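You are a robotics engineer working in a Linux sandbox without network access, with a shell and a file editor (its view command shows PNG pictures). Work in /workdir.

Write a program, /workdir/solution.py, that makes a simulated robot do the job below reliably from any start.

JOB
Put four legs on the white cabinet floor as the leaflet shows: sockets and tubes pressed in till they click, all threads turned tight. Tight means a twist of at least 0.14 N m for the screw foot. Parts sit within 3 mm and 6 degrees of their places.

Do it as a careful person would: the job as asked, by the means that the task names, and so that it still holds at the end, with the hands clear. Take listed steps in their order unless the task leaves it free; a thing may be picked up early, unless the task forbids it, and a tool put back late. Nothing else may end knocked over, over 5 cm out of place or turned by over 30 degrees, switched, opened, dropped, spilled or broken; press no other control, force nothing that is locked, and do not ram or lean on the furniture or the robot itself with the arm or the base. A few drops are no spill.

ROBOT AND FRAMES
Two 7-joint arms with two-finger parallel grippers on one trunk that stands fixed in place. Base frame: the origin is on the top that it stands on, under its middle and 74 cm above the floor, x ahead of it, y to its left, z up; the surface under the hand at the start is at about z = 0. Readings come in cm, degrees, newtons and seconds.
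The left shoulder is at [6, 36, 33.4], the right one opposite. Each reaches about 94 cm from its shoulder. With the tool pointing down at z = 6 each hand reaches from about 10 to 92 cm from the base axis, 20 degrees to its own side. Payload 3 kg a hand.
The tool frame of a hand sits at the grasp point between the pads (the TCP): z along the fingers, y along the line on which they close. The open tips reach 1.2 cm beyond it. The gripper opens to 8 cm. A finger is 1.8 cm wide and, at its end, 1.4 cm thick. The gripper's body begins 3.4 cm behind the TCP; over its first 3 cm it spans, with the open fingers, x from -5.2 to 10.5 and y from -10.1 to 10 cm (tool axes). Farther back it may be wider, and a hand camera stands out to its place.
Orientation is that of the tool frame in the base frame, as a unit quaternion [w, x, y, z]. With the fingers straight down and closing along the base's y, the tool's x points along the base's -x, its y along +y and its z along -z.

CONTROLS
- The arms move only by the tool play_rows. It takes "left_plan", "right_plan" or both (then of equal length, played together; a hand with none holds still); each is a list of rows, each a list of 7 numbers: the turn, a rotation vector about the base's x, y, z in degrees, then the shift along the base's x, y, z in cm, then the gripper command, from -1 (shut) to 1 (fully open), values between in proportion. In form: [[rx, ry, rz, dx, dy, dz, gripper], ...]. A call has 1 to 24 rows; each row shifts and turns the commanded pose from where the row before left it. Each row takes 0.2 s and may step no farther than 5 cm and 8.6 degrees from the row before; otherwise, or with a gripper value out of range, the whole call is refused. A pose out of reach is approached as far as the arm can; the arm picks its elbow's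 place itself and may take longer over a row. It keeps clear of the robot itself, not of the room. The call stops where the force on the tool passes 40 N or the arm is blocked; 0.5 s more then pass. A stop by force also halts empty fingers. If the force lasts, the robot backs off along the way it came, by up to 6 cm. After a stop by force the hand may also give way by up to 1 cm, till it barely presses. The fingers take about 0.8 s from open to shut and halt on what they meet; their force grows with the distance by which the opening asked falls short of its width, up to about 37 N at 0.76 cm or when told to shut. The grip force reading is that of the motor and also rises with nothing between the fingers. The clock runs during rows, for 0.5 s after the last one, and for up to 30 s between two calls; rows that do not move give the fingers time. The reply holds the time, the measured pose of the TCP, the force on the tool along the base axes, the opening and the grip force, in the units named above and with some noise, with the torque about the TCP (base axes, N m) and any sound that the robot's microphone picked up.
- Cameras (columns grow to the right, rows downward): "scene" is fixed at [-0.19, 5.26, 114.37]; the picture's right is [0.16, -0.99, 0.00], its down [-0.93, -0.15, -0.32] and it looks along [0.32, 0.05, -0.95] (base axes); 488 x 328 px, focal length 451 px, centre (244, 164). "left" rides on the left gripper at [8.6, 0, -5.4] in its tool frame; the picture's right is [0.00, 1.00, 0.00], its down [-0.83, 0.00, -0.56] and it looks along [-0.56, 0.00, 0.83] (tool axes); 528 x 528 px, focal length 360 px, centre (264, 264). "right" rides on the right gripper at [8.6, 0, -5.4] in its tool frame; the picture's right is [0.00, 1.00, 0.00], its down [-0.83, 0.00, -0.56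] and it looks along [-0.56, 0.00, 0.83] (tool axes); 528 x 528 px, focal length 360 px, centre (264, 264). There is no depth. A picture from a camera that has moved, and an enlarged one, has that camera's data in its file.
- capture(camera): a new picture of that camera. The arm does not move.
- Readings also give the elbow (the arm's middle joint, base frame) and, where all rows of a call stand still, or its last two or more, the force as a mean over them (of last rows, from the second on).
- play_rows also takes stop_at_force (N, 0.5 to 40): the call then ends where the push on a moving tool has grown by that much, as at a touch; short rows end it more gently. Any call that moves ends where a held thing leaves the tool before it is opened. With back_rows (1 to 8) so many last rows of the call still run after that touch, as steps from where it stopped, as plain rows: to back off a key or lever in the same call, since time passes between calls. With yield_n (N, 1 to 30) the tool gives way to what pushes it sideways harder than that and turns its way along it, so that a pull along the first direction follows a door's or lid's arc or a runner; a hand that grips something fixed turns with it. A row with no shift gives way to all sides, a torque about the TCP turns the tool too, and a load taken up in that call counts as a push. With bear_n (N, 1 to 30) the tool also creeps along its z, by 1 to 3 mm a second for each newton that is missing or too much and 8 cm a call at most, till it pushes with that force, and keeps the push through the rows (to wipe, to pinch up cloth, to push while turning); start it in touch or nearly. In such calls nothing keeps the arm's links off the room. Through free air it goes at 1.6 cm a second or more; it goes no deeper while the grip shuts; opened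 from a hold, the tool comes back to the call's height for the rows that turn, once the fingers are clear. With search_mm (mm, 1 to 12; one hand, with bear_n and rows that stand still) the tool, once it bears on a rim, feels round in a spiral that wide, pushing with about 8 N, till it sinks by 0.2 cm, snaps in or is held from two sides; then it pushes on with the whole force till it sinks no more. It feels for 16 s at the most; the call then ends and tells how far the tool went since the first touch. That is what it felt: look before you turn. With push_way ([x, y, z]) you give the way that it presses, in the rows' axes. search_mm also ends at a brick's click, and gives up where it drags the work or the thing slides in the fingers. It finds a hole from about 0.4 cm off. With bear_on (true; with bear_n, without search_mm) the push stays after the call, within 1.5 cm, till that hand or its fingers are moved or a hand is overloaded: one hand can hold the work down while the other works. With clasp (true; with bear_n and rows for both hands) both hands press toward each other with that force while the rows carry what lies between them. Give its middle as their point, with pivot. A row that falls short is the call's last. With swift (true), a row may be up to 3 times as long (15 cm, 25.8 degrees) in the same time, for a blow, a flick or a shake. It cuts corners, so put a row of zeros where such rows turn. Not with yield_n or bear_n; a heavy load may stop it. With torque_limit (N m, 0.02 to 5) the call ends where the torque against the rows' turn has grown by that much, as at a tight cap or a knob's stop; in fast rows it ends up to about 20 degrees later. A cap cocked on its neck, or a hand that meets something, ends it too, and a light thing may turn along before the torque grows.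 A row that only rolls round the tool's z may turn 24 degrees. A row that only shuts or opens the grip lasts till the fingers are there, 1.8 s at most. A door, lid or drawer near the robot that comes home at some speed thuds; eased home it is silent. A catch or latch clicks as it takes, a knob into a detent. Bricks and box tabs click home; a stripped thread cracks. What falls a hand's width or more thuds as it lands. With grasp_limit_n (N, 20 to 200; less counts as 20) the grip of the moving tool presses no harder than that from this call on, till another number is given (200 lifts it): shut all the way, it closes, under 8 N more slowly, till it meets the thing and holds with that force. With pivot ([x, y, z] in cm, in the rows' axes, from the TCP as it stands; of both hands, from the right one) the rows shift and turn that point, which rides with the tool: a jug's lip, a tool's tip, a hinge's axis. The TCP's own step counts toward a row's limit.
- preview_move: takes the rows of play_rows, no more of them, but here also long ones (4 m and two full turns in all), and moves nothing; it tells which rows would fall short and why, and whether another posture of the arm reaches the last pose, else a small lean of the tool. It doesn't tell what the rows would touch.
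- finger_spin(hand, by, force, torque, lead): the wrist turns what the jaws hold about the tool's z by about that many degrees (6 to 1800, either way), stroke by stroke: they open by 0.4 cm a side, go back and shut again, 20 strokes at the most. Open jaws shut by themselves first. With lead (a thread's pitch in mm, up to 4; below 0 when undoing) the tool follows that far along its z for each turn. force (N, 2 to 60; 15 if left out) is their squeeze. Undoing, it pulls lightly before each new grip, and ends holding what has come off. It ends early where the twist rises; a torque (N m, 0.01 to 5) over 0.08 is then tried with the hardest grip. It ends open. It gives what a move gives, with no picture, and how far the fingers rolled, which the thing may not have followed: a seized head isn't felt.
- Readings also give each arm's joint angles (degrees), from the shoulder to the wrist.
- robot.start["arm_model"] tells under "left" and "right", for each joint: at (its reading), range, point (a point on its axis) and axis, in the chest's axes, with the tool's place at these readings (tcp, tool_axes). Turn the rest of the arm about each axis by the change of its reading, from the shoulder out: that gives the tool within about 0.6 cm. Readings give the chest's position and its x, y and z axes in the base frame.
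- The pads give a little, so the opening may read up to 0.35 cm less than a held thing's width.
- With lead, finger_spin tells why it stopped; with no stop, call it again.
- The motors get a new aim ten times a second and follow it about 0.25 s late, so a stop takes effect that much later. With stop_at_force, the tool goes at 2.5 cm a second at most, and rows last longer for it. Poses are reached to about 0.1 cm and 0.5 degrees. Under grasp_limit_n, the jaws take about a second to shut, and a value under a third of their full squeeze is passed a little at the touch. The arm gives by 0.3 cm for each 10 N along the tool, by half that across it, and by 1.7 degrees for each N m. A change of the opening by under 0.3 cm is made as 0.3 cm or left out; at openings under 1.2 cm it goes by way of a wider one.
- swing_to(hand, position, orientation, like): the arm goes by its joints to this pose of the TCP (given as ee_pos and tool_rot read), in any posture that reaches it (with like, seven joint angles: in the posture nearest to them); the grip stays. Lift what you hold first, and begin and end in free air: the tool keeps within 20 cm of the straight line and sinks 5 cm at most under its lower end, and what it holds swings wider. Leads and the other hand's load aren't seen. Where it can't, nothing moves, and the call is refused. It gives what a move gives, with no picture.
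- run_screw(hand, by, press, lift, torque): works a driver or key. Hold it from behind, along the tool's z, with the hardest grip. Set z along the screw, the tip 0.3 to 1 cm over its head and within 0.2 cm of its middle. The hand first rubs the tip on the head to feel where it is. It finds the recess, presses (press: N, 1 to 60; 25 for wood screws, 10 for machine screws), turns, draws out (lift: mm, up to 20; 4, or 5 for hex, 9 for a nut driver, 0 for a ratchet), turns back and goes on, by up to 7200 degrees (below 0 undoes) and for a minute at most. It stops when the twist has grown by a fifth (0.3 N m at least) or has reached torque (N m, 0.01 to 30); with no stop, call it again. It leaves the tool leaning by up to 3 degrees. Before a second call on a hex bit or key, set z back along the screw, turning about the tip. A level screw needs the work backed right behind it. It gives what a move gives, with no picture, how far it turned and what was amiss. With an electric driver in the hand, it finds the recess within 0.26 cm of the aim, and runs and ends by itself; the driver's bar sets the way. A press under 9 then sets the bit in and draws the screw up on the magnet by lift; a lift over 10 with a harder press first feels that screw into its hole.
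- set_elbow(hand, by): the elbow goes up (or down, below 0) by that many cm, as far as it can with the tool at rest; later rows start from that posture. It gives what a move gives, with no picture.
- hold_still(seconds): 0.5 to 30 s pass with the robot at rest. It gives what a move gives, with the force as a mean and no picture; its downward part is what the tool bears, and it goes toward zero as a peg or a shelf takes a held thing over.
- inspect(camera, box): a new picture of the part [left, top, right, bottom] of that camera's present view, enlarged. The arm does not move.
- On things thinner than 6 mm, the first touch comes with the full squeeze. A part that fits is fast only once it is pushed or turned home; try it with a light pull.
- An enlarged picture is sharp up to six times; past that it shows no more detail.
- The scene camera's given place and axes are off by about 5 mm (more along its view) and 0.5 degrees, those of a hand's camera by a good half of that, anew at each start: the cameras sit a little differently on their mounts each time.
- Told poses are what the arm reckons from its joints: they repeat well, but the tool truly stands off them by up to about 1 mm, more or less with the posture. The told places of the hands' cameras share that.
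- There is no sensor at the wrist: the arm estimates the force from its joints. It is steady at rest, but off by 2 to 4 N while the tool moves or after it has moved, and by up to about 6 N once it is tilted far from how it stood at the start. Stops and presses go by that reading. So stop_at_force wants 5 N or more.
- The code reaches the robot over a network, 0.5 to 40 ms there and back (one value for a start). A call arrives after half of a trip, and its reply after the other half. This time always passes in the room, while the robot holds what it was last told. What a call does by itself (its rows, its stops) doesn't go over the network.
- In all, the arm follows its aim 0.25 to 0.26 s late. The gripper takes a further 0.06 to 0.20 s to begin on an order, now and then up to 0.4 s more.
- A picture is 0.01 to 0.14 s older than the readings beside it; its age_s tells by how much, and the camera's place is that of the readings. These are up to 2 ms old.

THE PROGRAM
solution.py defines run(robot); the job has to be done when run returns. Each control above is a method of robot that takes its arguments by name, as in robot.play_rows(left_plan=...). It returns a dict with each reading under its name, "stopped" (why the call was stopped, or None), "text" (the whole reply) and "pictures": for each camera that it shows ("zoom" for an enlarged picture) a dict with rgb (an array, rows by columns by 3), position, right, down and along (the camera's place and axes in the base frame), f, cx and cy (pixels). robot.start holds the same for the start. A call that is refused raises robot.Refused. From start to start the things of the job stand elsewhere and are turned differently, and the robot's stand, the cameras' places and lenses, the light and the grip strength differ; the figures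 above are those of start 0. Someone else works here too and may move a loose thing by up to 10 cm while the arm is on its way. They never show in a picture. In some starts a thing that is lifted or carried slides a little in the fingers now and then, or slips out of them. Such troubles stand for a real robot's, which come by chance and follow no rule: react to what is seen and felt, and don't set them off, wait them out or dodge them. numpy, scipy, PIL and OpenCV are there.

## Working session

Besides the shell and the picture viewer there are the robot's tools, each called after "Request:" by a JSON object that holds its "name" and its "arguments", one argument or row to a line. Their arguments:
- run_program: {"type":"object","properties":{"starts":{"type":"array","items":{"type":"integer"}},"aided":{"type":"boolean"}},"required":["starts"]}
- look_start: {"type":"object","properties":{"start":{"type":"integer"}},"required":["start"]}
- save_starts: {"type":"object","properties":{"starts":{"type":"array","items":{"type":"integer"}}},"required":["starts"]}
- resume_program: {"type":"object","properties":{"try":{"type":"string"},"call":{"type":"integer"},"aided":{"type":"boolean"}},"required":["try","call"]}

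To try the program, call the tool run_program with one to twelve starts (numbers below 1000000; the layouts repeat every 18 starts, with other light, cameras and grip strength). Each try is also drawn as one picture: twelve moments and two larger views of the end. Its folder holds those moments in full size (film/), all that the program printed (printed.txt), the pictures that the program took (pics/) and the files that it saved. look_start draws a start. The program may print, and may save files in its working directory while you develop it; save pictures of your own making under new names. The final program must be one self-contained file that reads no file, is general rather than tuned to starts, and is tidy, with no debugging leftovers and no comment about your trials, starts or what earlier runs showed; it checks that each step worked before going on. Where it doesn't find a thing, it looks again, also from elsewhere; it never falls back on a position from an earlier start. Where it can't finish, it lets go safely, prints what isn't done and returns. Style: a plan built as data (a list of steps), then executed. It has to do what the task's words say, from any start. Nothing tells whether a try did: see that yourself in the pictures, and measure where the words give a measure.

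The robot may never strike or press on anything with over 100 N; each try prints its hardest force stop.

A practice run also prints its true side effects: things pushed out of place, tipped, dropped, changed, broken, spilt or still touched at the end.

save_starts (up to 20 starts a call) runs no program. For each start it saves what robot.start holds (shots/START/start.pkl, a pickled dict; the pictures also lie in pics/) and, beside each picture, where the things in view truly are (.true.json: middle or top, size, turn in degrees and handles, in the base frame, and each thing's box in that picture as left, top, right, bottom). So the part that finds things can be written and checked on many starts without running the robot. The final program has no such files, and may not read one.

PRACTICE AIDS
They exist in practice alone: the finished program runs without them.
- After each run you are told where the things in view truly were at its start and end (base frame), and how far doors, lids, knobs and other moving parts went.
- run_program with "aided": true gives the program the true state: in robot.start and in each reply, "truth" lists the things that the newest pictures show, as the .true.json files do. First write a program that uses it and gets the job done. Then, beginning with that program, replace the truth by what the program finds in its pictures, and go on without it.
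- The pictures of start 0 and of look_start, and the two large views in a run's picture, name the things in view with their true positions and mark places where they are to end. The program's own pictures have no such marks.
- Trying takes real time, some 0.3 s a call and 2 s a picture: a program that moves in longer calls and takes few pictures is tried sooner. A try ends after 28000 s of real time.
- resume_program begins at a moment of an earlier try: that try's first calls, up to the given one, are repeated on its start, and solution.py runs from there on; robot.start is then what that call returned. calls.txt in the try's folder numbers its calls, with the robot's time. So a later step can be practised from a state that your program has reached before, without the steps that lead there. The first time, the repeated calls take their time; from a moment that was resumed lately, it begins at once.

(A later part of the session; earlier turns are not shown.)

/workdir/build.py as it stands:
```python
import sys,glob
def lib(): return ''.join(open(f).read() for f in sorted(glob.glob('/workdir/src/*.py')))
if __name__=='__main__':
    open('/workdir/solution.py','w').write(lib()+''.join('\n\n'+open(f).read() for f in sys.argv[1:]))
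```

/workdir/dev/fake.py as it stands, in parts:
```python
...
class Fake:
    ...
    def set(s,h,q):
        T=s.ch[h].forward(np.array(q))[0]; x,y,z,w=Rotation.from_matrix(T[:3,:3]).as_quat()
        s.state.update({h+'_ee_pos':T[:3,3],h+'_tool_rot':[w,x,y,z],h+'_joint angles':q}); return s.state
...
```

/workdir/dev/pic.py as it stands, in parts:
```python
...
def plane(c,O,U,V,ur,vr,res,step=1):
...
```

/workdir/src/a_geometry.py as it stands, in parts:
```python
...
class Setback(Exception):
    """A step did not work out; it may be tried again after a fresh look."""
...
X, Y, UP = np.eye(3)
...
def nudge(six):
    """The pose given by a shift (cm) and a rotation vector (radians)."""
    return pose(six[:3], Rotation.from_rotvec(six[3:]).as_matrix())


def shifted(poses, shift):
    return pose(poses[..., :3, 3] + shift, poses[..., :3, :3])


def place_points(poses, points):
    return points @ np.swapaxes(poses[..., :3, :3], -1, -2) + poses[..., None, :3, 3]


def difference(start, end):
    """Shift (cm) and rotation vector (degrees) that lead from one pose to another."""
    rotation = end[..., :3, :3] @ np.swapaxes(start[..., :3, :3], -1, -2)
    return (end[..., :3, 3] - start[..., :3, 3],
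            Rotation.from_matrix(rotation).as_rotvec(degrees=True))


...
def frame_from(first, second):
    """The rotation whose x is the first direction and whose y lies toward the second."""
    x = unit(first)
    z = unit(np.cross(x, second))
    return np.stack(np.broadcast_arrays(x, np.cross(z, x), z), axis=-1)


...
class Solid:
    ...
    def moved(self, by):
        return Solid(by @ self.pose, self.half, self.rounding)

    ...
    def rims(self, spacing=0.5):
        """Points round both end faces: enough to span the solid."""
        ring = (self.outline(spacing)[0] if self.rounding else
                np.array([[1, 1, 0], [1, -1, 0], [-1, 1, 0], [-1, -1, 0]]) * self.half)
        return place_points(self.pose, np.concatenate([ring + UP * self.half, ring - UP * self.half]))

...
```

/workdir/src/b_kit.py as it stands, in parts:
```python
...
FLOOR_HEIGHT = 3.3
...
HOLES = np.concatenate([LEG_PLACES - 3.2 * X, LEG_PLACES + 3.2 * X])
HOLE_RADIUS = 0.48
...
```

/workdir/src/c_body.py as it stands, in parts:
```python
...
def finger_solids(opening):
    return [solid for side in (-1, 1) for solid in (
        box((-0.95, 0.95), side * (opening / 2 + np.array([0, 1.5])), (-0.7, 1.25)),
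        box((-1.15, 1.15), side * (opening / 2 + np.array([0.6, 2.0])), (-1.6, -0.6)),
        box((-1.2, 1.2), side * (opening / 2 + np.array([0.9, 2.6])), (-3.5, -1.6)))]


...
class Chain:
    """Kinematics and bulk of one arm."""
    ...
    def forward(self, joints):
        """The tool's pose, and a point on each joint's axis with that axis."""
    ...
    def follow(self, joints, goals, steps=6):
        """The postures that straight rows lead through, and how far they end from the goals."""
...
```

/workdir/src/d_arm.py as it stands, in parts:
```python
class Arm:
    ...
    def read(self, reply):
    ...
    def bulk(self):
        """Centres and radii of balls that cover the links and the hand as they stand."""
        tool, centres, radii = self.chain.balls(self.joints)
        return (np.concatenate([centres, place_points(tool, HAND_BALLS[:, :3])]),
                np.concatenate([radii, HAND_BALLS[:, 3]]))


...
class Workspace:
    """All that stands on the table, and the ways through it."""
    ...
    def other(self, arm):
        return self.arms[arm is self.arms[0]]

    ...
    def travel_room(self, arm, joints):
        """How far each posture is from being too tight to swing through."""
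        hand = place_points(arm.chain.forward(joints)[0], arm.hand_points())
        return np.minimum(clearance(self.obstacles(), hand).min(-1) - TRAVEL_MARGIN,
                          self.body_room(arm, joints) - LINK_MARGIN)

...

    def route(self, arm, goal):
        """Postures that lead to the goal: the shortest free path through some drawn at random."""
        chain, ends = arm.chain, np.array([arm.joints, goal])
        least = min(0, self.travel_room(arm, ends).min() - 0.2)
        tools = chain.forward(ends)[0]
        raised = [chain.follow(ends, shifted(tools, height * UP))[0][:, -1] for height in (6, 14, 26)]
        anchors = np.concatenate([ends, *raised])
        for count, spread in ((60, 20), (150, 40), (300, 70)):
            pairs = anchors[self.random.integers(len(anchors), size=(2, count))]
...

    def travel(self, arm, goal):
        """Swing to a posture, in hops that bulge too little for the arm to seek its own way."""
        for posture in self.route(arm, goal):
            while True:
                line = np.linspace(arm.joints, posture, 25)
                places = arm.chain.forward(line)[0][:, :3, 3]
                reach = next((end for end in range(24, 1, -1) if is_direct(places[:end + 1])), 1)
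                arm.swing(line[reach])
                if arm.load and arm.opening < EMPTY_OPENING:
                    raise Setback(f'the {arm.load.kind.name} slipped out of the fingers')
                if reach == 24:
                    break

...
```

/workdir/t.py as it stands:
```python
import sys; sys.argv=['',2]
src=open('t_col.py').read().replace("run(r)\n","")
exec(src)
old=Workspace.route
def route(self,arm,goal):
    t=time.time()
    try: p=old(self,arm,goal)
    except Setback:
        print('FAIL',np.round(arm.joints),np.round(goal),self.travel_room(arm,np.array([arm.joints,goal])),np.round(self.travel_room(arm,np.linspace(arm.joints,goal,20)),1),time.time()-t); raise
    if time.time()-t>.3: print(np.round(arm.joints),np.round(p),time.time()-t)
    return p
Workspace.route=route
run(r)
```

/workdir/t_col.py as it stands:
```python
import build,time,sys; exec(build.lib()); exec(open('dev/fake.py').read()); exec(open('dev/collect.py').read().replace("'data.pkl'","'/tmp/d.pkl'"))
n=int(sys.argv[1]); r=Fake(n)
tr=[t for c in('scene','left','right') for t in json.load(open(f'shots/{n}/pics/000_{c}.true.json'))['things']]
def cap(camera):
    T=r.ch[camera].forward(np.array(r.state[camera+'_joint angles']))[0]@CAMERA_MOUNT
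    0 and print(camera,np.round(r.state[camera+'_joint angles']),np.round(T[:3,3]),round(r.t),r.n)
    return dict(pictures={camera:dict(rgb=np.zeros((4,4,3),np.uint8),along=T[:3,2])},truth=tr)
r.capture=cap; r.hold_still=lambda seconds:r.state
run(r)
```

```bash
cd /workdir && python - <<'E'
p='/workdir/src/d_arm.py'; s=open(p).read()
a=s.index("    def route(self, arm, goal):"); b=s.index("    def travel(self, arm, goal):")
s=s[:a]+'''    def free_stretch(self, arm, start, end, least):
        """The postures from a start toward an end, as far as they are free."""
        line = np.linspace(start, end, int(np.abs(end - start).max() / 2) + 3)
        return line[:np.argmin(np.append(self.travel_room(arm, line) >= least, False))]

    def shortest_way(self, arm, nodes, least):
        """The shortest free path from the first posture to the second by way of the others."""
        places = arm.chain.forward(nodes)[0][:, :3, 3]
        lengths, free = cdist(nodes, nodes) + 2 * cdist(places, places) + 25, set()
        while True:
            distance, before = dijkstra(lengths, indices=0, return_predecessors=True)
            if np.isinf(distance[1]):
                return None
            path = [1]
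            while path[0]:
                path.insert(0, before[path[0]])
            for a, b in set(zip(path, path[1:])) - free:
                if not np.array_equal(self.free_stretch(arm, nodes[a], nodes[b], least)[-1:], nodes[[b]]):
                    lengths[a, b] = lengths[b, a] = 0
                    break
                free.add((a, b))
            else:
                return nodes[path[1:]]

    def explore(self, arm, ends, least):
        """Grow a tree of free moves from each end; give the postures by which they join."""
        trees = [[[end]] for end in ends]
        for attempt in range(1200):
            trees.reverse()
            target = ends[attempt // 2 % 2] + self.random.normal(size=7) * (25 + attempt / 10)
            target = np.clip(target, arm.chain.low + 5, arm.chain.high - 5)
            branches = []
            for tree in trees:
                nearest = tree[np.argmin(cdist([target], [branch[-1] for branch in tree]))]
                stretch = self.free_stretch(arm, nearest[-1], target, least)
                if len(stretch) < 3:
                    break
                if branches and np.array_equal(stretch[-1], target):
                    return np.array(branches[0][1:] + nearest[1:])
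                target = stretch[min(len(stretch) - 2, 20)]
                tree.append(nearest + [target])
                branches.append(tree[-1])
        raise Setback(f'no free way was found for the {arm.name} arm')

    def route(self, arm, goal):
        """Postures that lead to the goal: straight, over the top, or wherever there is a way."""
        chain, ends = arm.chain, np.array([arm.joints, goal])
        least = min(0, self.travel_room(arm, ends).min() - 0.2)
        tools = chain.forward(ends)[0]
        raised = [chain.follow(ends, shifted(tools, height * UP))[0][:, -1] for height in (6, 14, 26)]
        nodes = np.clip(np.concatenate(raised), chain.low + 5, chain.high - 5)
        nodes = np.concatenate([ends, nodes[self.travel_room(arm, nodes) > 0]])
        way = self.shortest_way(arm, nodes, least)
        while way is None:
            nodes = np.concatenate([nodes, self.explore(arm, ends, min(0, least + 0.2))])
            way = self.shortest_way(arm, nodes, least)
        return way

'''+s[b:]
open(p,'w').write(s)
E
python t.py;  for n in 7 12 15; do python t_col.py $n; done; python build.py dev/collect.py
```

```text
12 parts 0.4389820098876953
[ 51.  19.   0. 148.  20.  85.   5.] [[ 64. -48. -27. 124. -33.  15. -53.]
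 [ 81. -84.  12. 107. -11.  16. -41.]
 [100. -87.  73. 169.  21.  44. -27.]
 [ 83. -75. 107. 163.  21.  48.  -0.]
 [ 29. -34. 117. 146.  13.  84.   5.]] 5.954737901687622
[ 29. -34. 117. 146.  13.  84.   5.] [[ 58.  13. 104. 162.   4. 106.  13.]
 [111.  26. 116. 162.  -4.  80.  56.]
 [103.  33. 133. 107.  16.  82.  45.]
 [ 90.  24. 155.  92.  75.  76.  38.]
 [ 20.   9. 156.  50.  71.  81.  24.]
 [-56.  32. 153.  50.  43.  80.  25.]
 [-50.  28. 144.  49.   6.  74.  49.]
 [-38.   7.  38. 147. -12.  77.  53.]] 13.91977858543396
done 22.186355352401733 39
12 parts 0.4857370853424072
done 2.0335230827331543 39
12 parts 0.5052485466003418
done 2.213099241256714 39
12 parts 0.4858520030975342
done 1.84745454788208 39
```

Request:
{"name": "run_program", "arguments": {
  "starts": [2,12,7,13,14,15,9,17],
  "aided": true
}}

```text
start 2: the program ran to its end; ended at 184 s after 143 calls; force stops 0; side effects: none; picture: runs/020_start2/film.png
truly, at the start (base frame, cm): leg socket middle [23.0, 26.5, 3.8], turned -90.0 degrees; leg socket middle [25.6, 44.5, 3.6], turned -88.0 degrees; leg socket middle [24.9, -44.0, 2.0], turned -74.0 degrees; leg socket middle [26.3, -30.7, 3.8], turned 33.0 degrees; leg tube middle [34.9, 30.7, 3.2], turned -144.0 degrees; leg tube middle [16.7, 49.4, 1.7], turned 49.0 degrees; leg tube middle [2.1, -22.6, 1.7], turned -162.0 degrees; leg tube middle [37.8, -30.7, 3.2], turned 157.0 degrees; screw foot middle [41.7, 26.5, 3.8], turned -90.0 degrees; screw foot middle [46.0, 34.0, 3.8], turned -25.0 degrees; screw foot middle [41.7, -22.5, 3.8], turned -90.0 degrees; screw foot middle [49.4, -40.1, 1.9], turned 55.0 degrees; leg leaflet middle [60.7, 0.2, 13.3], turned -92.0 degrees; cabinet floor middle [28.7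, 2.0, 2.4], turned -90.0 degrees; leg kit board middle [30.5, 2.0, 1.8], turned -90.0 degrees
truly, at the end (base frame, cm): leg socket middle [23.0, 26.5, 3.8], turned -90.0 degrees; leg socket middle [25.6, 44.5, 3.6], turned -88.0 degrees; leg socket middle [24.9, -44.0, 2.0], turned -74.0 degrees; leg socket middle [26.3, -30.7, 3.8], turned 33.0 degrees; leg tube middle [34.9, 30.7, 3.2], turned -144.0 degrees; leg tube middle [16.7, 49.4, 1.7], turned 49.0 degrees; leg tube middle [2.1, -22.6, 1.7], turned -162.0 degrees; leg tube middle [37.8, -30.7, 3.2], turned 157.0 degrees; screw foot middle [41.7, 26.5, 3.8], turned -90.0 degrees; screw foot middle [46.0, 34.0, 3.8], turned -25.0 degrees; screw foot middle [41.7, -22.5, 3.8], turned -90.0 degrees; screw foot middle [49.4, -40.1, 1.9], turned 55.0 degrees
12 parts 51.57856845855713
done 222.64789628982544 39

start 12: the program ran to its end; ended at 126 s after 125 calls; force stops 0; side effects: none; picture: runs/020_start12/film.png
truly, at the start (base frame, cm): leg socket middle [28.0, 36.5, 3.8], turned -90.0 degrees; leg socket middle [28.0, 47.0, 3.8], turned -90.0 degrees; leg socket middle [28.0, -12.5, 3.8], turned -90.0 degrees; leg socket middle [14.4, -19.8, 2.4], turned 152.0 degrees; leg tube middle [38.5, 40.6, 3.2], turned -89.0 degrees; leg tube middle [38.0, 53.9, 3.2], turned -95.0 degrees; leg tube middle [40.0, -8.5, 3.2], turned -94.0 degrees; leg tube middle [40.9, -29.4, 3.2], turned 75.0 degrees; screw foot middle [46.1, 39.6, 3.8], turned 151.0 degrees; screw foot middle [46.6, 54.1, 3.8], turned 179.0 degrees; screw foot middle [46.7, -17.9, 3.8], turned 111.0 degrees; screw foot middle [47.5, -29.3, 3.8], turned 120.0 degrees; leg leaflet middle [65.3, 13.8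, 13.3], turned -91.0 degrees; cabinet floor middle [33.7, 12.0, 2.4], turned -90.0 degrees; leg kit board middle [35.5, 12.0, 1.8], turned -90.0 degrees
truly, at the end (base frame, cm): leg socket middle [28.0, 36.5, 3.8], turned -90.0 degrees; leg socket middle [28.0, 47.0, 3.8], turned -90.0 degrees; leg socket middle [28.0, -12.5, 3.8], turned -90.0 degrees; leg socket middle [14.4, -19.8, 2.4], turned 152.0 degrees; leg tube middle [38.5, 40.6, 3.2], turned -89.0 degrees; leg tube middle [38.0, 53.9, 3.2], turned -95.0 degrees; leg tube middle [40.0, -8.5, 3.2], turned -94.0 degrees; leg tube middle [40.9, -29.4, 3.2], turned 75.0 degrees; screw foot middle [46.1, 39.6, 3.8], turned 151.0 degrees; screw foot middle [46.6, 54.1, 3.8], turned 179.0 degrees; screw foot middle [46.7, -17.9, 3.8], turned 111.0 degrees; screw foot middle [47.5, -29.3, 3.8], turned 120.0 degrees
12 parts 52.09322810173035
done 162.68717765808105 39

start 7: the program ran to its end; ended at 126 s after 128 calls; force stops 0; side effects: none; picture: runs/020_start7/film.png
truly, at the start (base frame, cm): leg socket middle [28.0, 16.5, 3.8], turned -90.0 degrees; leg socket middle [33.4, 34.4, 3.6], turned -105.0 degrees; leg socket middle [19.4, -41.3, 3.6], turned 170.0 degrees; leg socket middle [24.6, -50.6, 3.6], turned 87.0 degrees; leg tube middle [48.7, 22.8, 3.2], turned -89.0 degrees; leg tube middle [38.0, 27.0, 5.6], turned -90.0 degrees; leg tube middle [26.3, -27.7, 3.2], turned -97.0 degrees; leg tube middle [38.0, -43.0, 5.6], turned -90.0 degrees; screw foot middle [45.3, 13.4, 3.8], turned 11.0 degrees; screw foot middle [49.5, 31.6, 3.8], turned 8.0 degrees; screw foot middle [49.9, -32.9, 3.8], turned -112.0 degrees; screw foot middle [42.4, -50.7, 3.8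], turned 14.0 degrees; leg leaflet middle [64.6, -10.1, 13.3], turned -92.0 degrees; cabinet floor middle [33.7, -8.0, 2.4], turned -90.0 degrees; leg kit board middle [35.5, -8.0, 1.8], turned -90.0 degrees
truly, at the end (base frame, cm): leg socket middle [28.0, 16.5, 3.8], turned -90.0 degrees; leg socket middle [33.4, 34.4, 3.6], turned -105.0 degrees; leg socket middle [19.4, -41.3, 3.6], turned 170.0 degrees; leg socket middle [24.6, -50.6, 3.6], turned 87.0 degrees; leg tube middle [48.7, 22.8, 3.2], turned -89.0 degrees; leg tube middle [38.0, 27.0, 5.6], turned -90.0 degrees; leg tube middle [26.3, -27.7, 3.2], turned -97.0 degrees; leg tube middle [38.0, -43.0, 5.6], turned -90.0 degrees; screw foot middle [45.3, 13.4, 3.8], turned 11.0 degrees; screw foot middle [49.5, 31.6, 3.8], turned 8.0 degrees; screw foot middle [49.9, -32.9, 3.8], turned -112.0 degrees; screw foot middle [42.4, -50.7, 3.8], turned 14.0 degrees
12 parts 48.59990835189819
done 164.9671618938446 39

start 13: the program ran to its end; ended at 128 s after 127 calls; force stops 0; side effects: none; picture: runs/020_start13/film.png
truly, at the start (base frame, cm): leg socket middle [28.0, 26.5, 3.8], turned -90.0 degrees; leg socket middle [28.0, 37.0, 3.8], turned -90.0 degrees; leg socket middle [20.7, -35.2, 3.5], turned -174.0 degrees; leg socket middle [36.4, -40.0, 2.8], turned -172.0 degrees; leg tube middle [46.5, 47.9, 2.4], turned -164.0 degrees; leg tube middle [38.0, -22.5, 5.6], turned -90.0 degrees; leg tube middle [38.0, -33.0, 5.6], turned -90.0 degrees; screw foot middle [39.5, 33.6, 3.8], turned -53.0 degrees; screw foot middle [30.7, 56.2, 2.3], turned 44.0 degrees; screw foot middle [46.7, -22.5, 3.8], turned -90.0 degrees; screw foot middle [49.8, -34.3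, 3.8], turned 42.0 degrees; leg leaflet middle [64.7, -5.4, 13.3], turned -87.0 degrees
truly, at the end (base frame, cm): leg socket middle [20.7, -35.2, 3.5], turned -174.0 degrees; leg socket middle [36.4, -40.0, 2.8], turned -172.0 degrees; leg tube middle [42.3, 24.0, 3.2], turned -171.0 degrees; leg tube middle [46.5, 47.9, 2.4], turned -164.0 degrees; leg tube middle [38.0, -22.5, 5.6], turned -90.0 degrees; leg tube middle [38.0, -33.0, 5.6], turned -90.0 degrees; screw foot middle [39.5, 33.6, 3.8], turned -53.0 degrees; screw foot middle [30.7, 56.2, 2.3], turned 44.0 degrees; screw foot middle [46.7, -22.5, 3.8], turned -90.0 degrees; screw foot middle [49.8, -34.3, 3.8], turned 42.0 degrees
12 parts 53.487224102020264
done 170.86090922355652 39

start 14: the program ran to its end; ended at 136 s after 128 calls; force stops 0; side effects: none; picture: runs/020_start14/film.png
truly, at the start (base frame, cm): leg socket middle [28.0, 36.5, 3.8], turned -90.0 degrees; leg socket middle [40.5, 55.5, 2.8], turned 54.0 degrees; leg socket middle [35.0, -32.1, 2.8], turned -25.0 degrees; leg socket middle [19.5, -23.4, 3.6], turned -7.0 degrees; leg tube middle [38.0, 36.5, 5.6], turned -90.0 degrees; leg tube middle [27.9, 68.6, 1.7], turned 71.0 degrees; leg tube middle [38.0, -12.5, 5.6], turned -90.0 degrees; leg tube middle [51.2, -27.8, 3.2], turned -54.0 degrees; screw foot middle [46.7, 36.5, 3.8], turned -90.0 degrees; screw foot middle [50.6, 51.4, 3.8], turned -4.0 degrees; screw foot middle [47.6, -15.6, 3.8], turned 58.0 degrees; screw foot middle [43.8, -33.6, 1.9], turned -179.0 degrees; leg leaflet middle [65.4, 12.9, 13.3], turned -93.0 degrees; leg kit board middle [35.5, 12.0, 1.8], turned -90.0 degrees; cabinet floor middle [33.7,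 12.0, 2.4], turned -90.0 degrees
truly, at the end (base frame, cm): leg socket middle [28.0, 36.5, 3.8], turned -90.0 degrees; leg socket middle [40.5, 55.5, 2.8], turned 54.0 degrees; leg socket middle [35.0, -32.1, 2.8], turned -25.0 degrees; leg socket middle [19.5, -23.4, 3.6], turned -7.0 degrees; leg tube middle [38.0, 36.5, 5.6], turned -90.0 degrees; leg tube middle [27.9, 68.6, 1.7], turned 71.0 degrees; leg tube middle [38.0, -12.5, 5.6], turned -90.0 degrees; leg tube middle [51.2, -27.8, 3.2], turned -54.0 degrees; screw foot middle [46.7, 36.5, 3.8], turned -90.0 degrees; screw foot middle [50.6, 51.4, 3.8], turned -4.0 degrees; screw foot middle [47.6, -15.6, 3.8], turned 58.0 degrees; screw foot middle [43.8, -33.6, 1.9], turned -179.0 degrees
12 parts 53.86157703399658
done 176.9018590450287 39

start 15: the program ran to its end; ended at 144 s after 134 calls; force stops 0; side effects: none; picture: runs/020_start15/film.png
truly, at the start (base frame, cm): leg socket middle [28.0, 36.5, 3.8], turned -90.0 degrees; leg socket middle [30.0, 55.2, 2.8], turned 166.0 degrees; leg socket middle [23.8, -13.0, 3.8], turned -2.0 degrees; leg socket middle [21.2, -24.5, 3.5], turned -6.0 degrees; leg tube middle [43.8, 42.2, 3.2], turned 119.0 degrees; leg tube middle [34.0, 69.3, 1.7], turned 121.0 degrees; leg tube middle [39.8, -18.1, 3.2], turned 58.0 degrees; leg tube middle [48.5, -28.3, 3.2], turned 137.0 degrees; screw foot middle [46.7, 36.5, 3.8], turned -90.0 degrees; screw foot middle [49.4, 54.3, 3.8], turned 173.0 degrees; screw foot middle [47.2, -17.6, 3.8], turned -41.0 degrees; screw foot middle [39.3, -28.7, 3.8], turned 90.0 degrees; leg leaflet middle [65.5, 14.3, 13.3], turned -88.0 degrees; cabinet floor middle [33.7, 12.0, 2.4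], turned -90.0 degrees; leg kit board middle [35.5, 12.0, 1.8], turned -90.0 degrees
truly, at the end (base frame, cm): leg socket middle [28.0, 36.5, 3.8], turned -90.0 degrees; leg socket middle [30.0, 55.2, 2.8], turned 166.0 degrees; leg socket middle [23.8, -13.0, 3.8], turned -2.0 degrees; leg socket middle [21.2, -24.5, 3.5], turned -6.0 degrees; leg tube middle [43.8, 42.2, 3.2], turned 119.0 degrees; leg tube middle [34.0, 69.3, 1.7], turned 121.0 degrees; leg tube middle [39.8, -18.1, 3.2], turned 58.0 degrees; leg tube middle [48.5, -28.3, 3.2], turned 137.0 degrees; screw foot middle [46.7, 36.5, 3.8], turned -90.0 degrees; screw foot middle [49.4, 54.3, 3.8], turned 173.0 degrees; screw foot middle [47.2, -17.6, 3.8], turned -41.0 degrees; screw foot middle [39.3, -28.7, 3.8], turned 90.0 degrees
12 parts 51.41325068473816
done 177.54265594482422 39

start 9: the program ran to its end; ended at 130 s after 132 calls; force stops 0; side effects: none; picture: runs/020_start9/film.png
truly, at the start (base frame, cm): leg socket middle [28.0, 26.5, 3.8], turned -90.0 degrees; leg socket middle [28.0, 37.0, 3.8], turned -90.0 degrees; leg socket middle [26.2, -43.0, 2.0], turned -95.0 degrees; leg socket middle [20.3, -27.0, 2.9], turned 75.0 degrees; leg tube middle [42.3, 33.3, 3.2], turned -13.0 degrees; leg tube middle [34.6, 43.9, 3.2], turned -57.0 degrees; leg tube middle [42.7, -26.5, 3.2], turned -7.0 degrees; leg tube middle [52.7, -47.2, 1.7], turned 147.0 degrees; screw foot middle [46.7, 26.5, 3.8], turned -90.0 degrees; screw foot middle [51.1, 37.0, 3.8], turned 22.0 degrees; screw foot middle [46.7, -22.5, 3.8], turned -90.0 degrees; leg leaflet middle [63.3, 6.8, 13.3], turned -90.0 degrees; cabinet floor middle [33.7, 2.0, 2.4], turned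 -90.0 degrees; leg kit board middle [35.5, 2.0, 1.8], turned -90.0 degrees
truly, at the end (base frame, cm): leg socket middle [28.0, 26.5, 3.8], turned -90.0 degrees; leg socket middle [28.0, 37.0, 3.8], turned -90.0 degrees; leg socket middle [26.2, -43.0, 2.0], turned -95.0 degrees; leg socket middle [20.3, -27.0, 2.9], turned 75.0 degrees; leg tube middle [42.3, 33.3, 3.2], turned -13.0 degrees; leg tube middle [34.6, 43.9, 3.2], turned -57.0 degrees; leg tube middle [42.7, -26.5, 3.2], turned -7.0 degrees; leg tube middle [52.7, -47.2, 1.7], turned 147.0 degrees; screw foot middle [46.7, 26.5, 3.8], turned -90.0 degrees; screw foot middle [51.1, 37.0, 3.8], turned 22.0 degrees; screw foot middle [46.7, -22.5, 3.8], turned -90.0 degrees; screw foot middle [54.0, -52.6, 2.3], turned 173.0 degrees
12 parts 46.184651374816895
done 160.7327926158905 39

start 17: the program ran to its end; ended at 131 s after 127 calls; force stops 0; side effects: none; picture: runs/020_start17/film.png
truly, at the start (base frame, cm): leg socket middle [28.0, 36.5, 3.8], turned -90.0 degrees; leg socket middle [28.0, 47.0, 3.8], turned -90.0 degrees; leg socket middle [24.5, -16.2, 3.5], turned 75.0 degrees; leg socket middle [22.4, -25.7, 3.5], turned -158.0 degrees; leg tube middle [38.0, 36.5, 5.6], turned -90.0 degrees; leg tube middle [46.6, 52.3, 3.2], turned -42.0 degrees; leg tube middle [33.8, -8.2, 3.2], turned 167.0 degrees; leg tube middle [38.0, -23.0, 5.6], turned -90.0 degrees; screw foot middle [46.7, 36.5, 3.8], turned -90.0 degrees; screw foot middle [62.2, 45.2, 2.3], turned 41.0 degrees; screw foot middle [45.7, -19.5, 3.8], turned 62.0 degrees; screw foot middle [41.6, -30.5, 3.8], turned -37.0 degrees; leg leaflet middle [64.5, 12.2, 13.3], turned -89.0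 degrees; cabinet floor middle [33.7, 12.0, 2.4], turned -90.0 degrees; leg kit board middle [35.5, 12.0, 1.8], turned -90.0 degrees
truly, at the end (base frame, cm): leg socket middle [28.0, 36.5, 3.8], turned -90.0 degrees; leg socket middle [28.0, 47.0, 3.8], turned -90.0 degrees; leg socket middle [24.5, -16.2, 3.5], turned 75.0 degrees; leg socket middle [22.4, -25.7, 3.5], turned -158.0 degrees; leg tube middle [38.0, 36.5, 5.6], turned -90.0 degrees; leg tube middle [46.6, 52.3, 3.2], turned -42.0 degrees; leg tube middle [33.8, -8.2, 3.2], turned 167.0 degrees; leg tube middle [38.0, -23.0, 5.6], turned -90.0 degrees; screw foot middle [46.7, 36.5, 3.8], turned -90.0 degrees; screw foot middle [62.2, 45.2, 2.3], turned 41.0 degrees; screw foot middle [45.7, -19.5, 3.8], turned 62.0 degrees; screw foot middle [41.6, -30.5, 3.8], turned -37.0 degrees
12 parts 47.06883478164673
done 161.38177347183228 39
```

```bash
cd /workdir; ls -la runs/*/data.pkl
```

```text
-rw-r--r-- 1 agent agent 14797501 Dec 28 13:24 runs/020_start12/data.pkl
-rw-r--r-- 1 agent agent 14526131 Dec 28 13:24 runs/020_start13/data.pkl
-rw-r--r-- 1 agent agent 15373181 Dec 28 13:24 runs/020_start14/data.pkl
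-rw-r--r-- 1 agent agent 14888226 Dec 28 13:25 runs/020_start15/data.pkl
-rw-r--r-- 1 agent agent 14323829 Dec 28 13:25 runs/020_start17/data.pkl
-rw-r--r-- 1 agent agent 13497990 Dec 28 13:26 runs/020_start2/data.pkl
-rw-r--r-- 1 agent agent 15355658 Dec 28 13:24 runs/020_start7/data.pkl
-rw-r--r-- 1 agent agent 15744775 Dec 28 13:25 runs/020_start9/data.pkl
```

```bash
cd /workdir && cat > src/e_sight.py <<'E'


# --------------------------------------------------------------------------------------------
# Pictures
# --------------------------------------------------------------------------------------------

class View:
    """A picture from a hand's camera, with what of the robot stood before it."""

    def __init__(self, picture, arm, other):
        axes = np.array([picture[name] for name in ('right', 'down', 'along')], float).T
        self.arm, self.tool = arm, arm.tool
        self.told = pose(picture['position'], Rotation.from_matrix(axes).as_matrix())
        self.focal, self.centre = picture['f'], np.array([picture['cx'], picture['cy']]) - 0.5
        self.rgb = np.asarray(picture['rgb'], np.float32)
        self.fingers = [solid.moved(arm.tool) for solid in finger_solids(arm.opening)]
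        own = [values[:Chain.FOREARM.stop] for values in arm.bulk()]
        self.links = [np.concatenate(pair) for pair in zip(own, other.bulk())]
        self.bases = arm.base + other.base

    @property
    def pose(self):
        return self.told @ self.arm.camera_error

    @property
    def eye(self):
        return self.pose[:3, 3]

    def project(self, points):
        camera = self.pose
        local = (points - camera[:3, 3]) @ camera[:3, :3]
        return self.centre + self.focal * local[..., :2] / np.maximum(local[..., 2:], 0.5)

    def onto_level(self, pixels, height):
        """Where the rays through some pixels meet a level plane."""
        local = np.concatenate([(pixels - self.centre) / self.focal, np.ones_like(pixels[..., :1])], -1)
        rays = local @ self.pose[:3, :3].T
        return self.eye + rays * (height - self.eye[2]) / np.minimum(rays[..., 2:], -1e-3)

    def cover(self, solids):
        """The mask of the pixels that some solids take up."""
        mask = np.zeros(self.rgb.shape[:2], np.uint8)
        for solid in solids:
            points = solid.rims()
            if ((points - self.eye) @ self.pose[:3, 2]).max() > 1:
                corners = cv2.convexHull(np.round(self.project(points) * 8).astype(np.int32))
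                cv2.fillConvexPoly(mask, corners, 1, shift=3)
        return mask > 0


def sample(image, pixels, outside=0.0):
    """The values of an image between its pixels."""
    flat = pixels.reshape(-1, 2).astype(np.float32)
    grid = np.resize(flat, (len(flat) // 1024 + 1, 1024, 2))
    values = cv2.remap(image, grid, None, cv2.INTER_LINEAR, borderValue=(outside,) * 4)
    return values.reshape(-1, *image.shape[2:])[:len(flat)].reshape(pixels.shape[:-1] + image.shape[2:])


def level_grid(xs, ys, height, spacing):
    return np.stack(np.meshgrid(np.arange(*xs, spacing), np.arange(*ys, spacing), [height],
                                indexing='ij'), -1)[:, :, 0]


# --------------------------------------------------------------------------------------------
# Finding the floor, and how the cameras sit on the hands
# --------------------------------------------------------------------------------------------

def find_floor(view):
    """The floor's pose from the pattern of dark holes in a white face, or None."""
    grid = level_grid(view.eye[0] + np.array([-40, 40]), view.eye[1] + np.array([-40, 40]), FLOOR_HEIGHT, 0.2)
    flat = sample(view.rgb[..., 2].copy(), view.project(grid))
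    around = cv2.morphologyEx(flat, cv2.MORPH_CLOSE, np.ones((9, 9)))
    dark = (flat < 0.6 * around) & (around > 0.5 * np.percentile(flat, 90))
    _, _, stats, middles = cv2.connectedComponentsWithStats(dark.astype(np.uint8))
    round_enough = (stats[:, 2:4].max(1) <= 7) & (stats[:, 4] >= 7)
    spots = grid[0, 0] + 0.2 * np.pad(middles[round_enough, ::-1], ((0, 0), (0, 1)))
    best, most = None, 5
    for first, second in zip(*np.nonzero(np.abs(cdist(spots, spots) - 23) < 0.7)):
        rotation = frame_from(np.cross(spots[second] - spots[first], UP), spots[second] - spots[first])
        for hole in HOLES[HOLES[:, 1] < 0] if rotation[0, 0] > 0 else ():
            floor = pose(spots[first] - rotation @ hole, rotation)
            count = np.sum(cdist(place_points(floor, HOLES), spots).min(1) < 0.6)
            if count > most:
                best, most = floor, count
    return best


def find_holes(view, floor, reach):
    """Those holes that a view shows plainly near where they are expected, and their pixels."""
    patch = level_grid(*[(-0.7 - reach, 0.71 + reach)] * 2, 0, 0.05)
    holes, pixels = [], []
    for hole in HOLES:
        grid = place_points(floor, hole + patch)
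        flat = sample(view.rgb[..., 2].copy(), view.project(grid))
        white = np.percentile(flat, 65) + 1
        darkness = np.clip((0.8 - flat / white) / 0.3, 0, 1)
        _, labels, stats, _ = cv2.connectedComponentsWithStats((darkness > 0).astype(np.uint8))
        for label, (left, top, width, height, area) in enumerate(stats):
            inside = 0 < left < len(flat) - width and 0 < top < len(flat) - height
            plain = 0.7 < area * 0.05 ** 2 / (np.pi * HOLE_RADIUS ** 2) < 1.9 and abs(width - height) < 4
            if label and inside and plain and white > 60:
                weights = darkness * (labels == label)
                holes.append(hole)
                pixels.append(view.project(np.tensordot(weights, grid, 2) / weights.sum()))
                break
    return np.reshape(holes, (-1, 3)), np.reshape(pixels, (-1, 2))


def calibrate(views, floor):
    """Fit the floor's pose and the cameras' errors to the holes; give the pose and the misfit."""
    arms = list(dict.fromkeys(view.arm for view in views))
    doubt = np.tile([0.3] * 3 + [np.radians(0.35)] * 3, len(arms))

    def misfit(values):
        for arm, six in zip(arms, values[3:].reshape(-1, 6)):
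            arm.camera_error = nudge(six)
        fitted = floor @ nudge(np.array([*values[:2], 0, 0, 0, values[2]]))
        return fitted, np.concatenate([(view.project(place_points(fitted, holes)) - pixels).ravel()
                                       for view, (holes, pixels) in zip(views, seen)])

    for reach in (0.9, 0.4):
        seen = [find_holes(view, floor, reach) for view in views]
        result = least_squares(lambda values: np.append(misfit(values)[1] / 0.6, values[3:] / doubt),
                               np.zeros(3 + len(doubt)), loss='soft_l1')
        floor, errors = misfit(result.x)
    return floor, errors
E
cat > dev/data.py <<'E'
import pickle, glob, time, sys
from PIL import Image
class Stub:
    class Refused(Exception): pass
def load(path):
    d=pickle.load(open(path,'rb')); r=Stub(); r.start=d['start']; w=Workspace(r); views=[]
    for e in d['log']:
        for a,q,T,o in zip(w.arms,e['joints'],e['tools'],e['openings']): a.joints,a.tool,a.opening=q,T,o
        a=w.arms[e['arm']=='right']; p=dict(e['picture']); p['rgb']=cv2.imdecode(p['rgb'],1)
        v=View(p,a,w.other(a)); v.e=e; v.tag=e['tag']; views.append(v)
    return w,views
def truths(views,name=None):
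    out=[]
    for v in views:
        for t in v.e['truth'] or []:
            if (name in t['name'] if name else t['name'].split()[-1] in('socket','tube','foot')) and all(np.linalg.norm(np.subtract(t['centre'],u['centre']))>1.5 for u in out): out.append(t)
    return out
def save(ims,cols,name='pics/m1.png'):
    ims=[np.clip(i,0,255).astype(np.uint8) for i in ims]; ims=[i if i.ndim==3 else np.dstack([i]*3) for i in ims]
    while len(ims)%cols: ims.append(ims[0]*0)
    Image.fromarray(np.vstack([np.hstack(ims[i:i+cols]) for i in range(0,len(ims),cols)])).save(name)
DATA=sorted(glob.glob('/workdir/runs/*/data.pkl'))
np.set_printoptions(suppress=True,precision=2,linewidth=170)
E
cat > t.py <<'E'
import build; exec(build.lib()); exec(open('dev/data.py').read())
for f in DATA:
    w,views=load(f); t=time.time(); F=find_floor(views[0]); T=truths(views,'floor')[0]['centre']
    print(f[14:-9],'first',F[:2,3]-T[:2],end=' ')
    for name,vs in (('s+f',[v for v in views if v.tag!='close']),('all',views)):
        for a in w.arms: a.camera_error=np.eye(4)
        G,e=calibrate(vs,F); print(name,G[:2,3]-T[:2],'yaw %.2f n %d rms %.2f max %.1f'%(np.degrees(G[1,0]),len(e)/2,e.std(),np.abs(e).max()),end=' ')
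        print([np.concatenate(difference(np.eye(4),a.camera_error)) for a in w.arms])
E
python t.py
```

```text
020_start12 first [-0.12  0.23] s+f [-0.06  0.03] yaw -0.07 n 80 rms 0.42 max 1.4 [array([-0.26, -0.  ,  0.11, -0.06,  0.02, -0.45]), array([-0.34, -0.33,  0.16, -0.13, -0.02,  0.11])]
all [-0.04  0.08] yaw -0.07 n 131 rms 0.46 max 1.8 [array([-0.08, -0.04,  0.14, -0.14, -0.11, -0.54]), array([-0.37, -0.26,  0.17, -0.06,  0.05,  0.14])]
020_start13 first [-0.07  0.24] s+f [-0.09  0.15] yaw 0.02 n 84 rms 0.23 max 0.8 [array([-0.03, -0.25, -0.11, -0.33, -0.01,  0.14]), array([ 0.21, -0.17, -0.62, -0.13,  0.01,  0.02])]
all [-0.06  0.15] yaw 0.02 n 131 rms 0.35 max 2.2 [array([ 0.01, -0.17, -0.08, -0.27, -0.07,  0.13]), array([ 0.16, -0.16, -0.57, -0.16,  0.1 ,  0.04])]
020_start14 first [ 0.05 -0.09] s+f [-0.02  0.04] yaw 0.03 n 81 rms 0.22 max 0.9 [array([ 0.01, -0.23,  0.  , -0.19,  0.11,  0.05]), array([ 0.2 ,  0.06, -0.56,  0.  , -0.22, -0.06])]
all [-0.02 -0.02] yaw -0.03 n 122 rms 0.37 max 2.1 [array([-0.05, -0.1 ,  0.02, -0.05,  0.11,  0.11]), array([ 0.17,  0.09, -0.51,  0.04, -0.25, -0.02])]
020_start15 first [0.03 0.1 ] s+f [-0.03  0.08] yaw 0.02 n 80 rms 0.28 max 0.7 [array([-0.15, -0.37,  0.15, -0.28,  0.02, -0.08]), array([-0.15, -0.26,  0.02, -0.46,  0.11,  0.04])]
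all [-0.01 -0.01] yaw -0.05 n 112 rms 0.42 max 1.7 [array([-0.22, -0.18,  0.16, -0.07, -0.03,  0.01]), array([-0.28, -0.28,  0.05, -0.49,  0.18,  0.1 ])]
020_start17 first [ 0.22 -0.01] s+f [0.01 0.06] yaw 0.05 n 81 rms 0.24 max 0.8 [array([ 0.11, -0.15, -0.01,  0.06, -0.01, -0.17]), array([ 0.17, -0.29,  0.22,  0.12, -0.04, -0.04])]
all [ 0. -0.] yaw 0.05 n 127 rms 0.44 max 3.1 [array([ 0.02, -0.01,  0.01,  0.27,  0.02, -0.14]), array([ 0.21, -0.3 ,  0.23,  0.11, -0.15, -0.07])]
020_start2 first [-0.16  0.12] s+f [0.02 0.  ] yaw -0.05 n 81 rms 0.25 max 0.7 [array([-0.22, -0.15,  0.4 , -0.21, -0.13,  0.21]), array([ 0.11,  0.06, -0.22,  0.07,  0.35,  0.13])]
all [-0.01  0.01] yaw -0.07 n 128 rms 0.34 max 1.5 [array([-0.16, -0.18,  0.4 , -0.23, -0.21,  0.23]), array([ 0.19,  0.08, -0.23,  0.1 ,  0.28,  0.15])]
020_start7 first [0.44 0.4 ] s+f [-0.03  0.1 ] yaw -0.04 n 82 rms 0.33 max 1.0 [array([ 0.24, -0.15, -0.08,  0.28, -0.18, -0.02]), array([-0.4 ,  0.12, -0.58, -0.02, -0.22, -0.13])]
all [-0.03  0.14] yaw -0.04 n 109 rms 0.58 max 2.5 [array([ 0.12, -0.31, -0.07,  0.09, -0.01, -0.  ]), array([-0.44,  0.17, -0.47, -0.03, -0.08, -0.16])]
020_start9 first [-0.32  0.23] s+f [0.01 0.06] yaw -0.01 n 78 rms 0.21 max 0.6 [array([-0.3 , -0.21,  0.11, -0.5 , -0.04, -0.4 ]), array([-0.01,  0.4 ,  0.11, -0.  , -0.11, -0.24])]
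all [-0.01  0.  ] yaw -0.04 n 115 rms 0.30 max 0.8 [array([-0.38, -0.1 ,  0.13, -0.34, -0.02, -0.36]), array([-0.04,  0.37,  0.09,  0.04, -0.05, -0.19])]
```

```bash
cd /workdir && cat > t.py <<'E'
import build; exec(build.lib()); exec(open('dev/data.py').read())
ims=[]
for f,i in (('020_start2',7),('020_start7',8),('020_start9',7),('020_start14',8)):
    w,views=load(f'runs/{f}/data.pkl'); v=views[i]
    s=np.log(cv2.GaussianBlur(v.rgb,(0,0),1.0)+8); a=s[...,0]-s[...,2]; g=s[...,1]-(s[...,0]+s[...,2])/2
    ims+=[255*(v.rgb/255)**0.7,128+a*250,128+g*400]
ims=[cv2.resize(i,(420,420),interpolation=cv2.INTER_AREA) for i in ims]
save(ims[0::3]+ims[1::3]+ims[2::3],4)
E
python t.py
```

```text
(no output)
```

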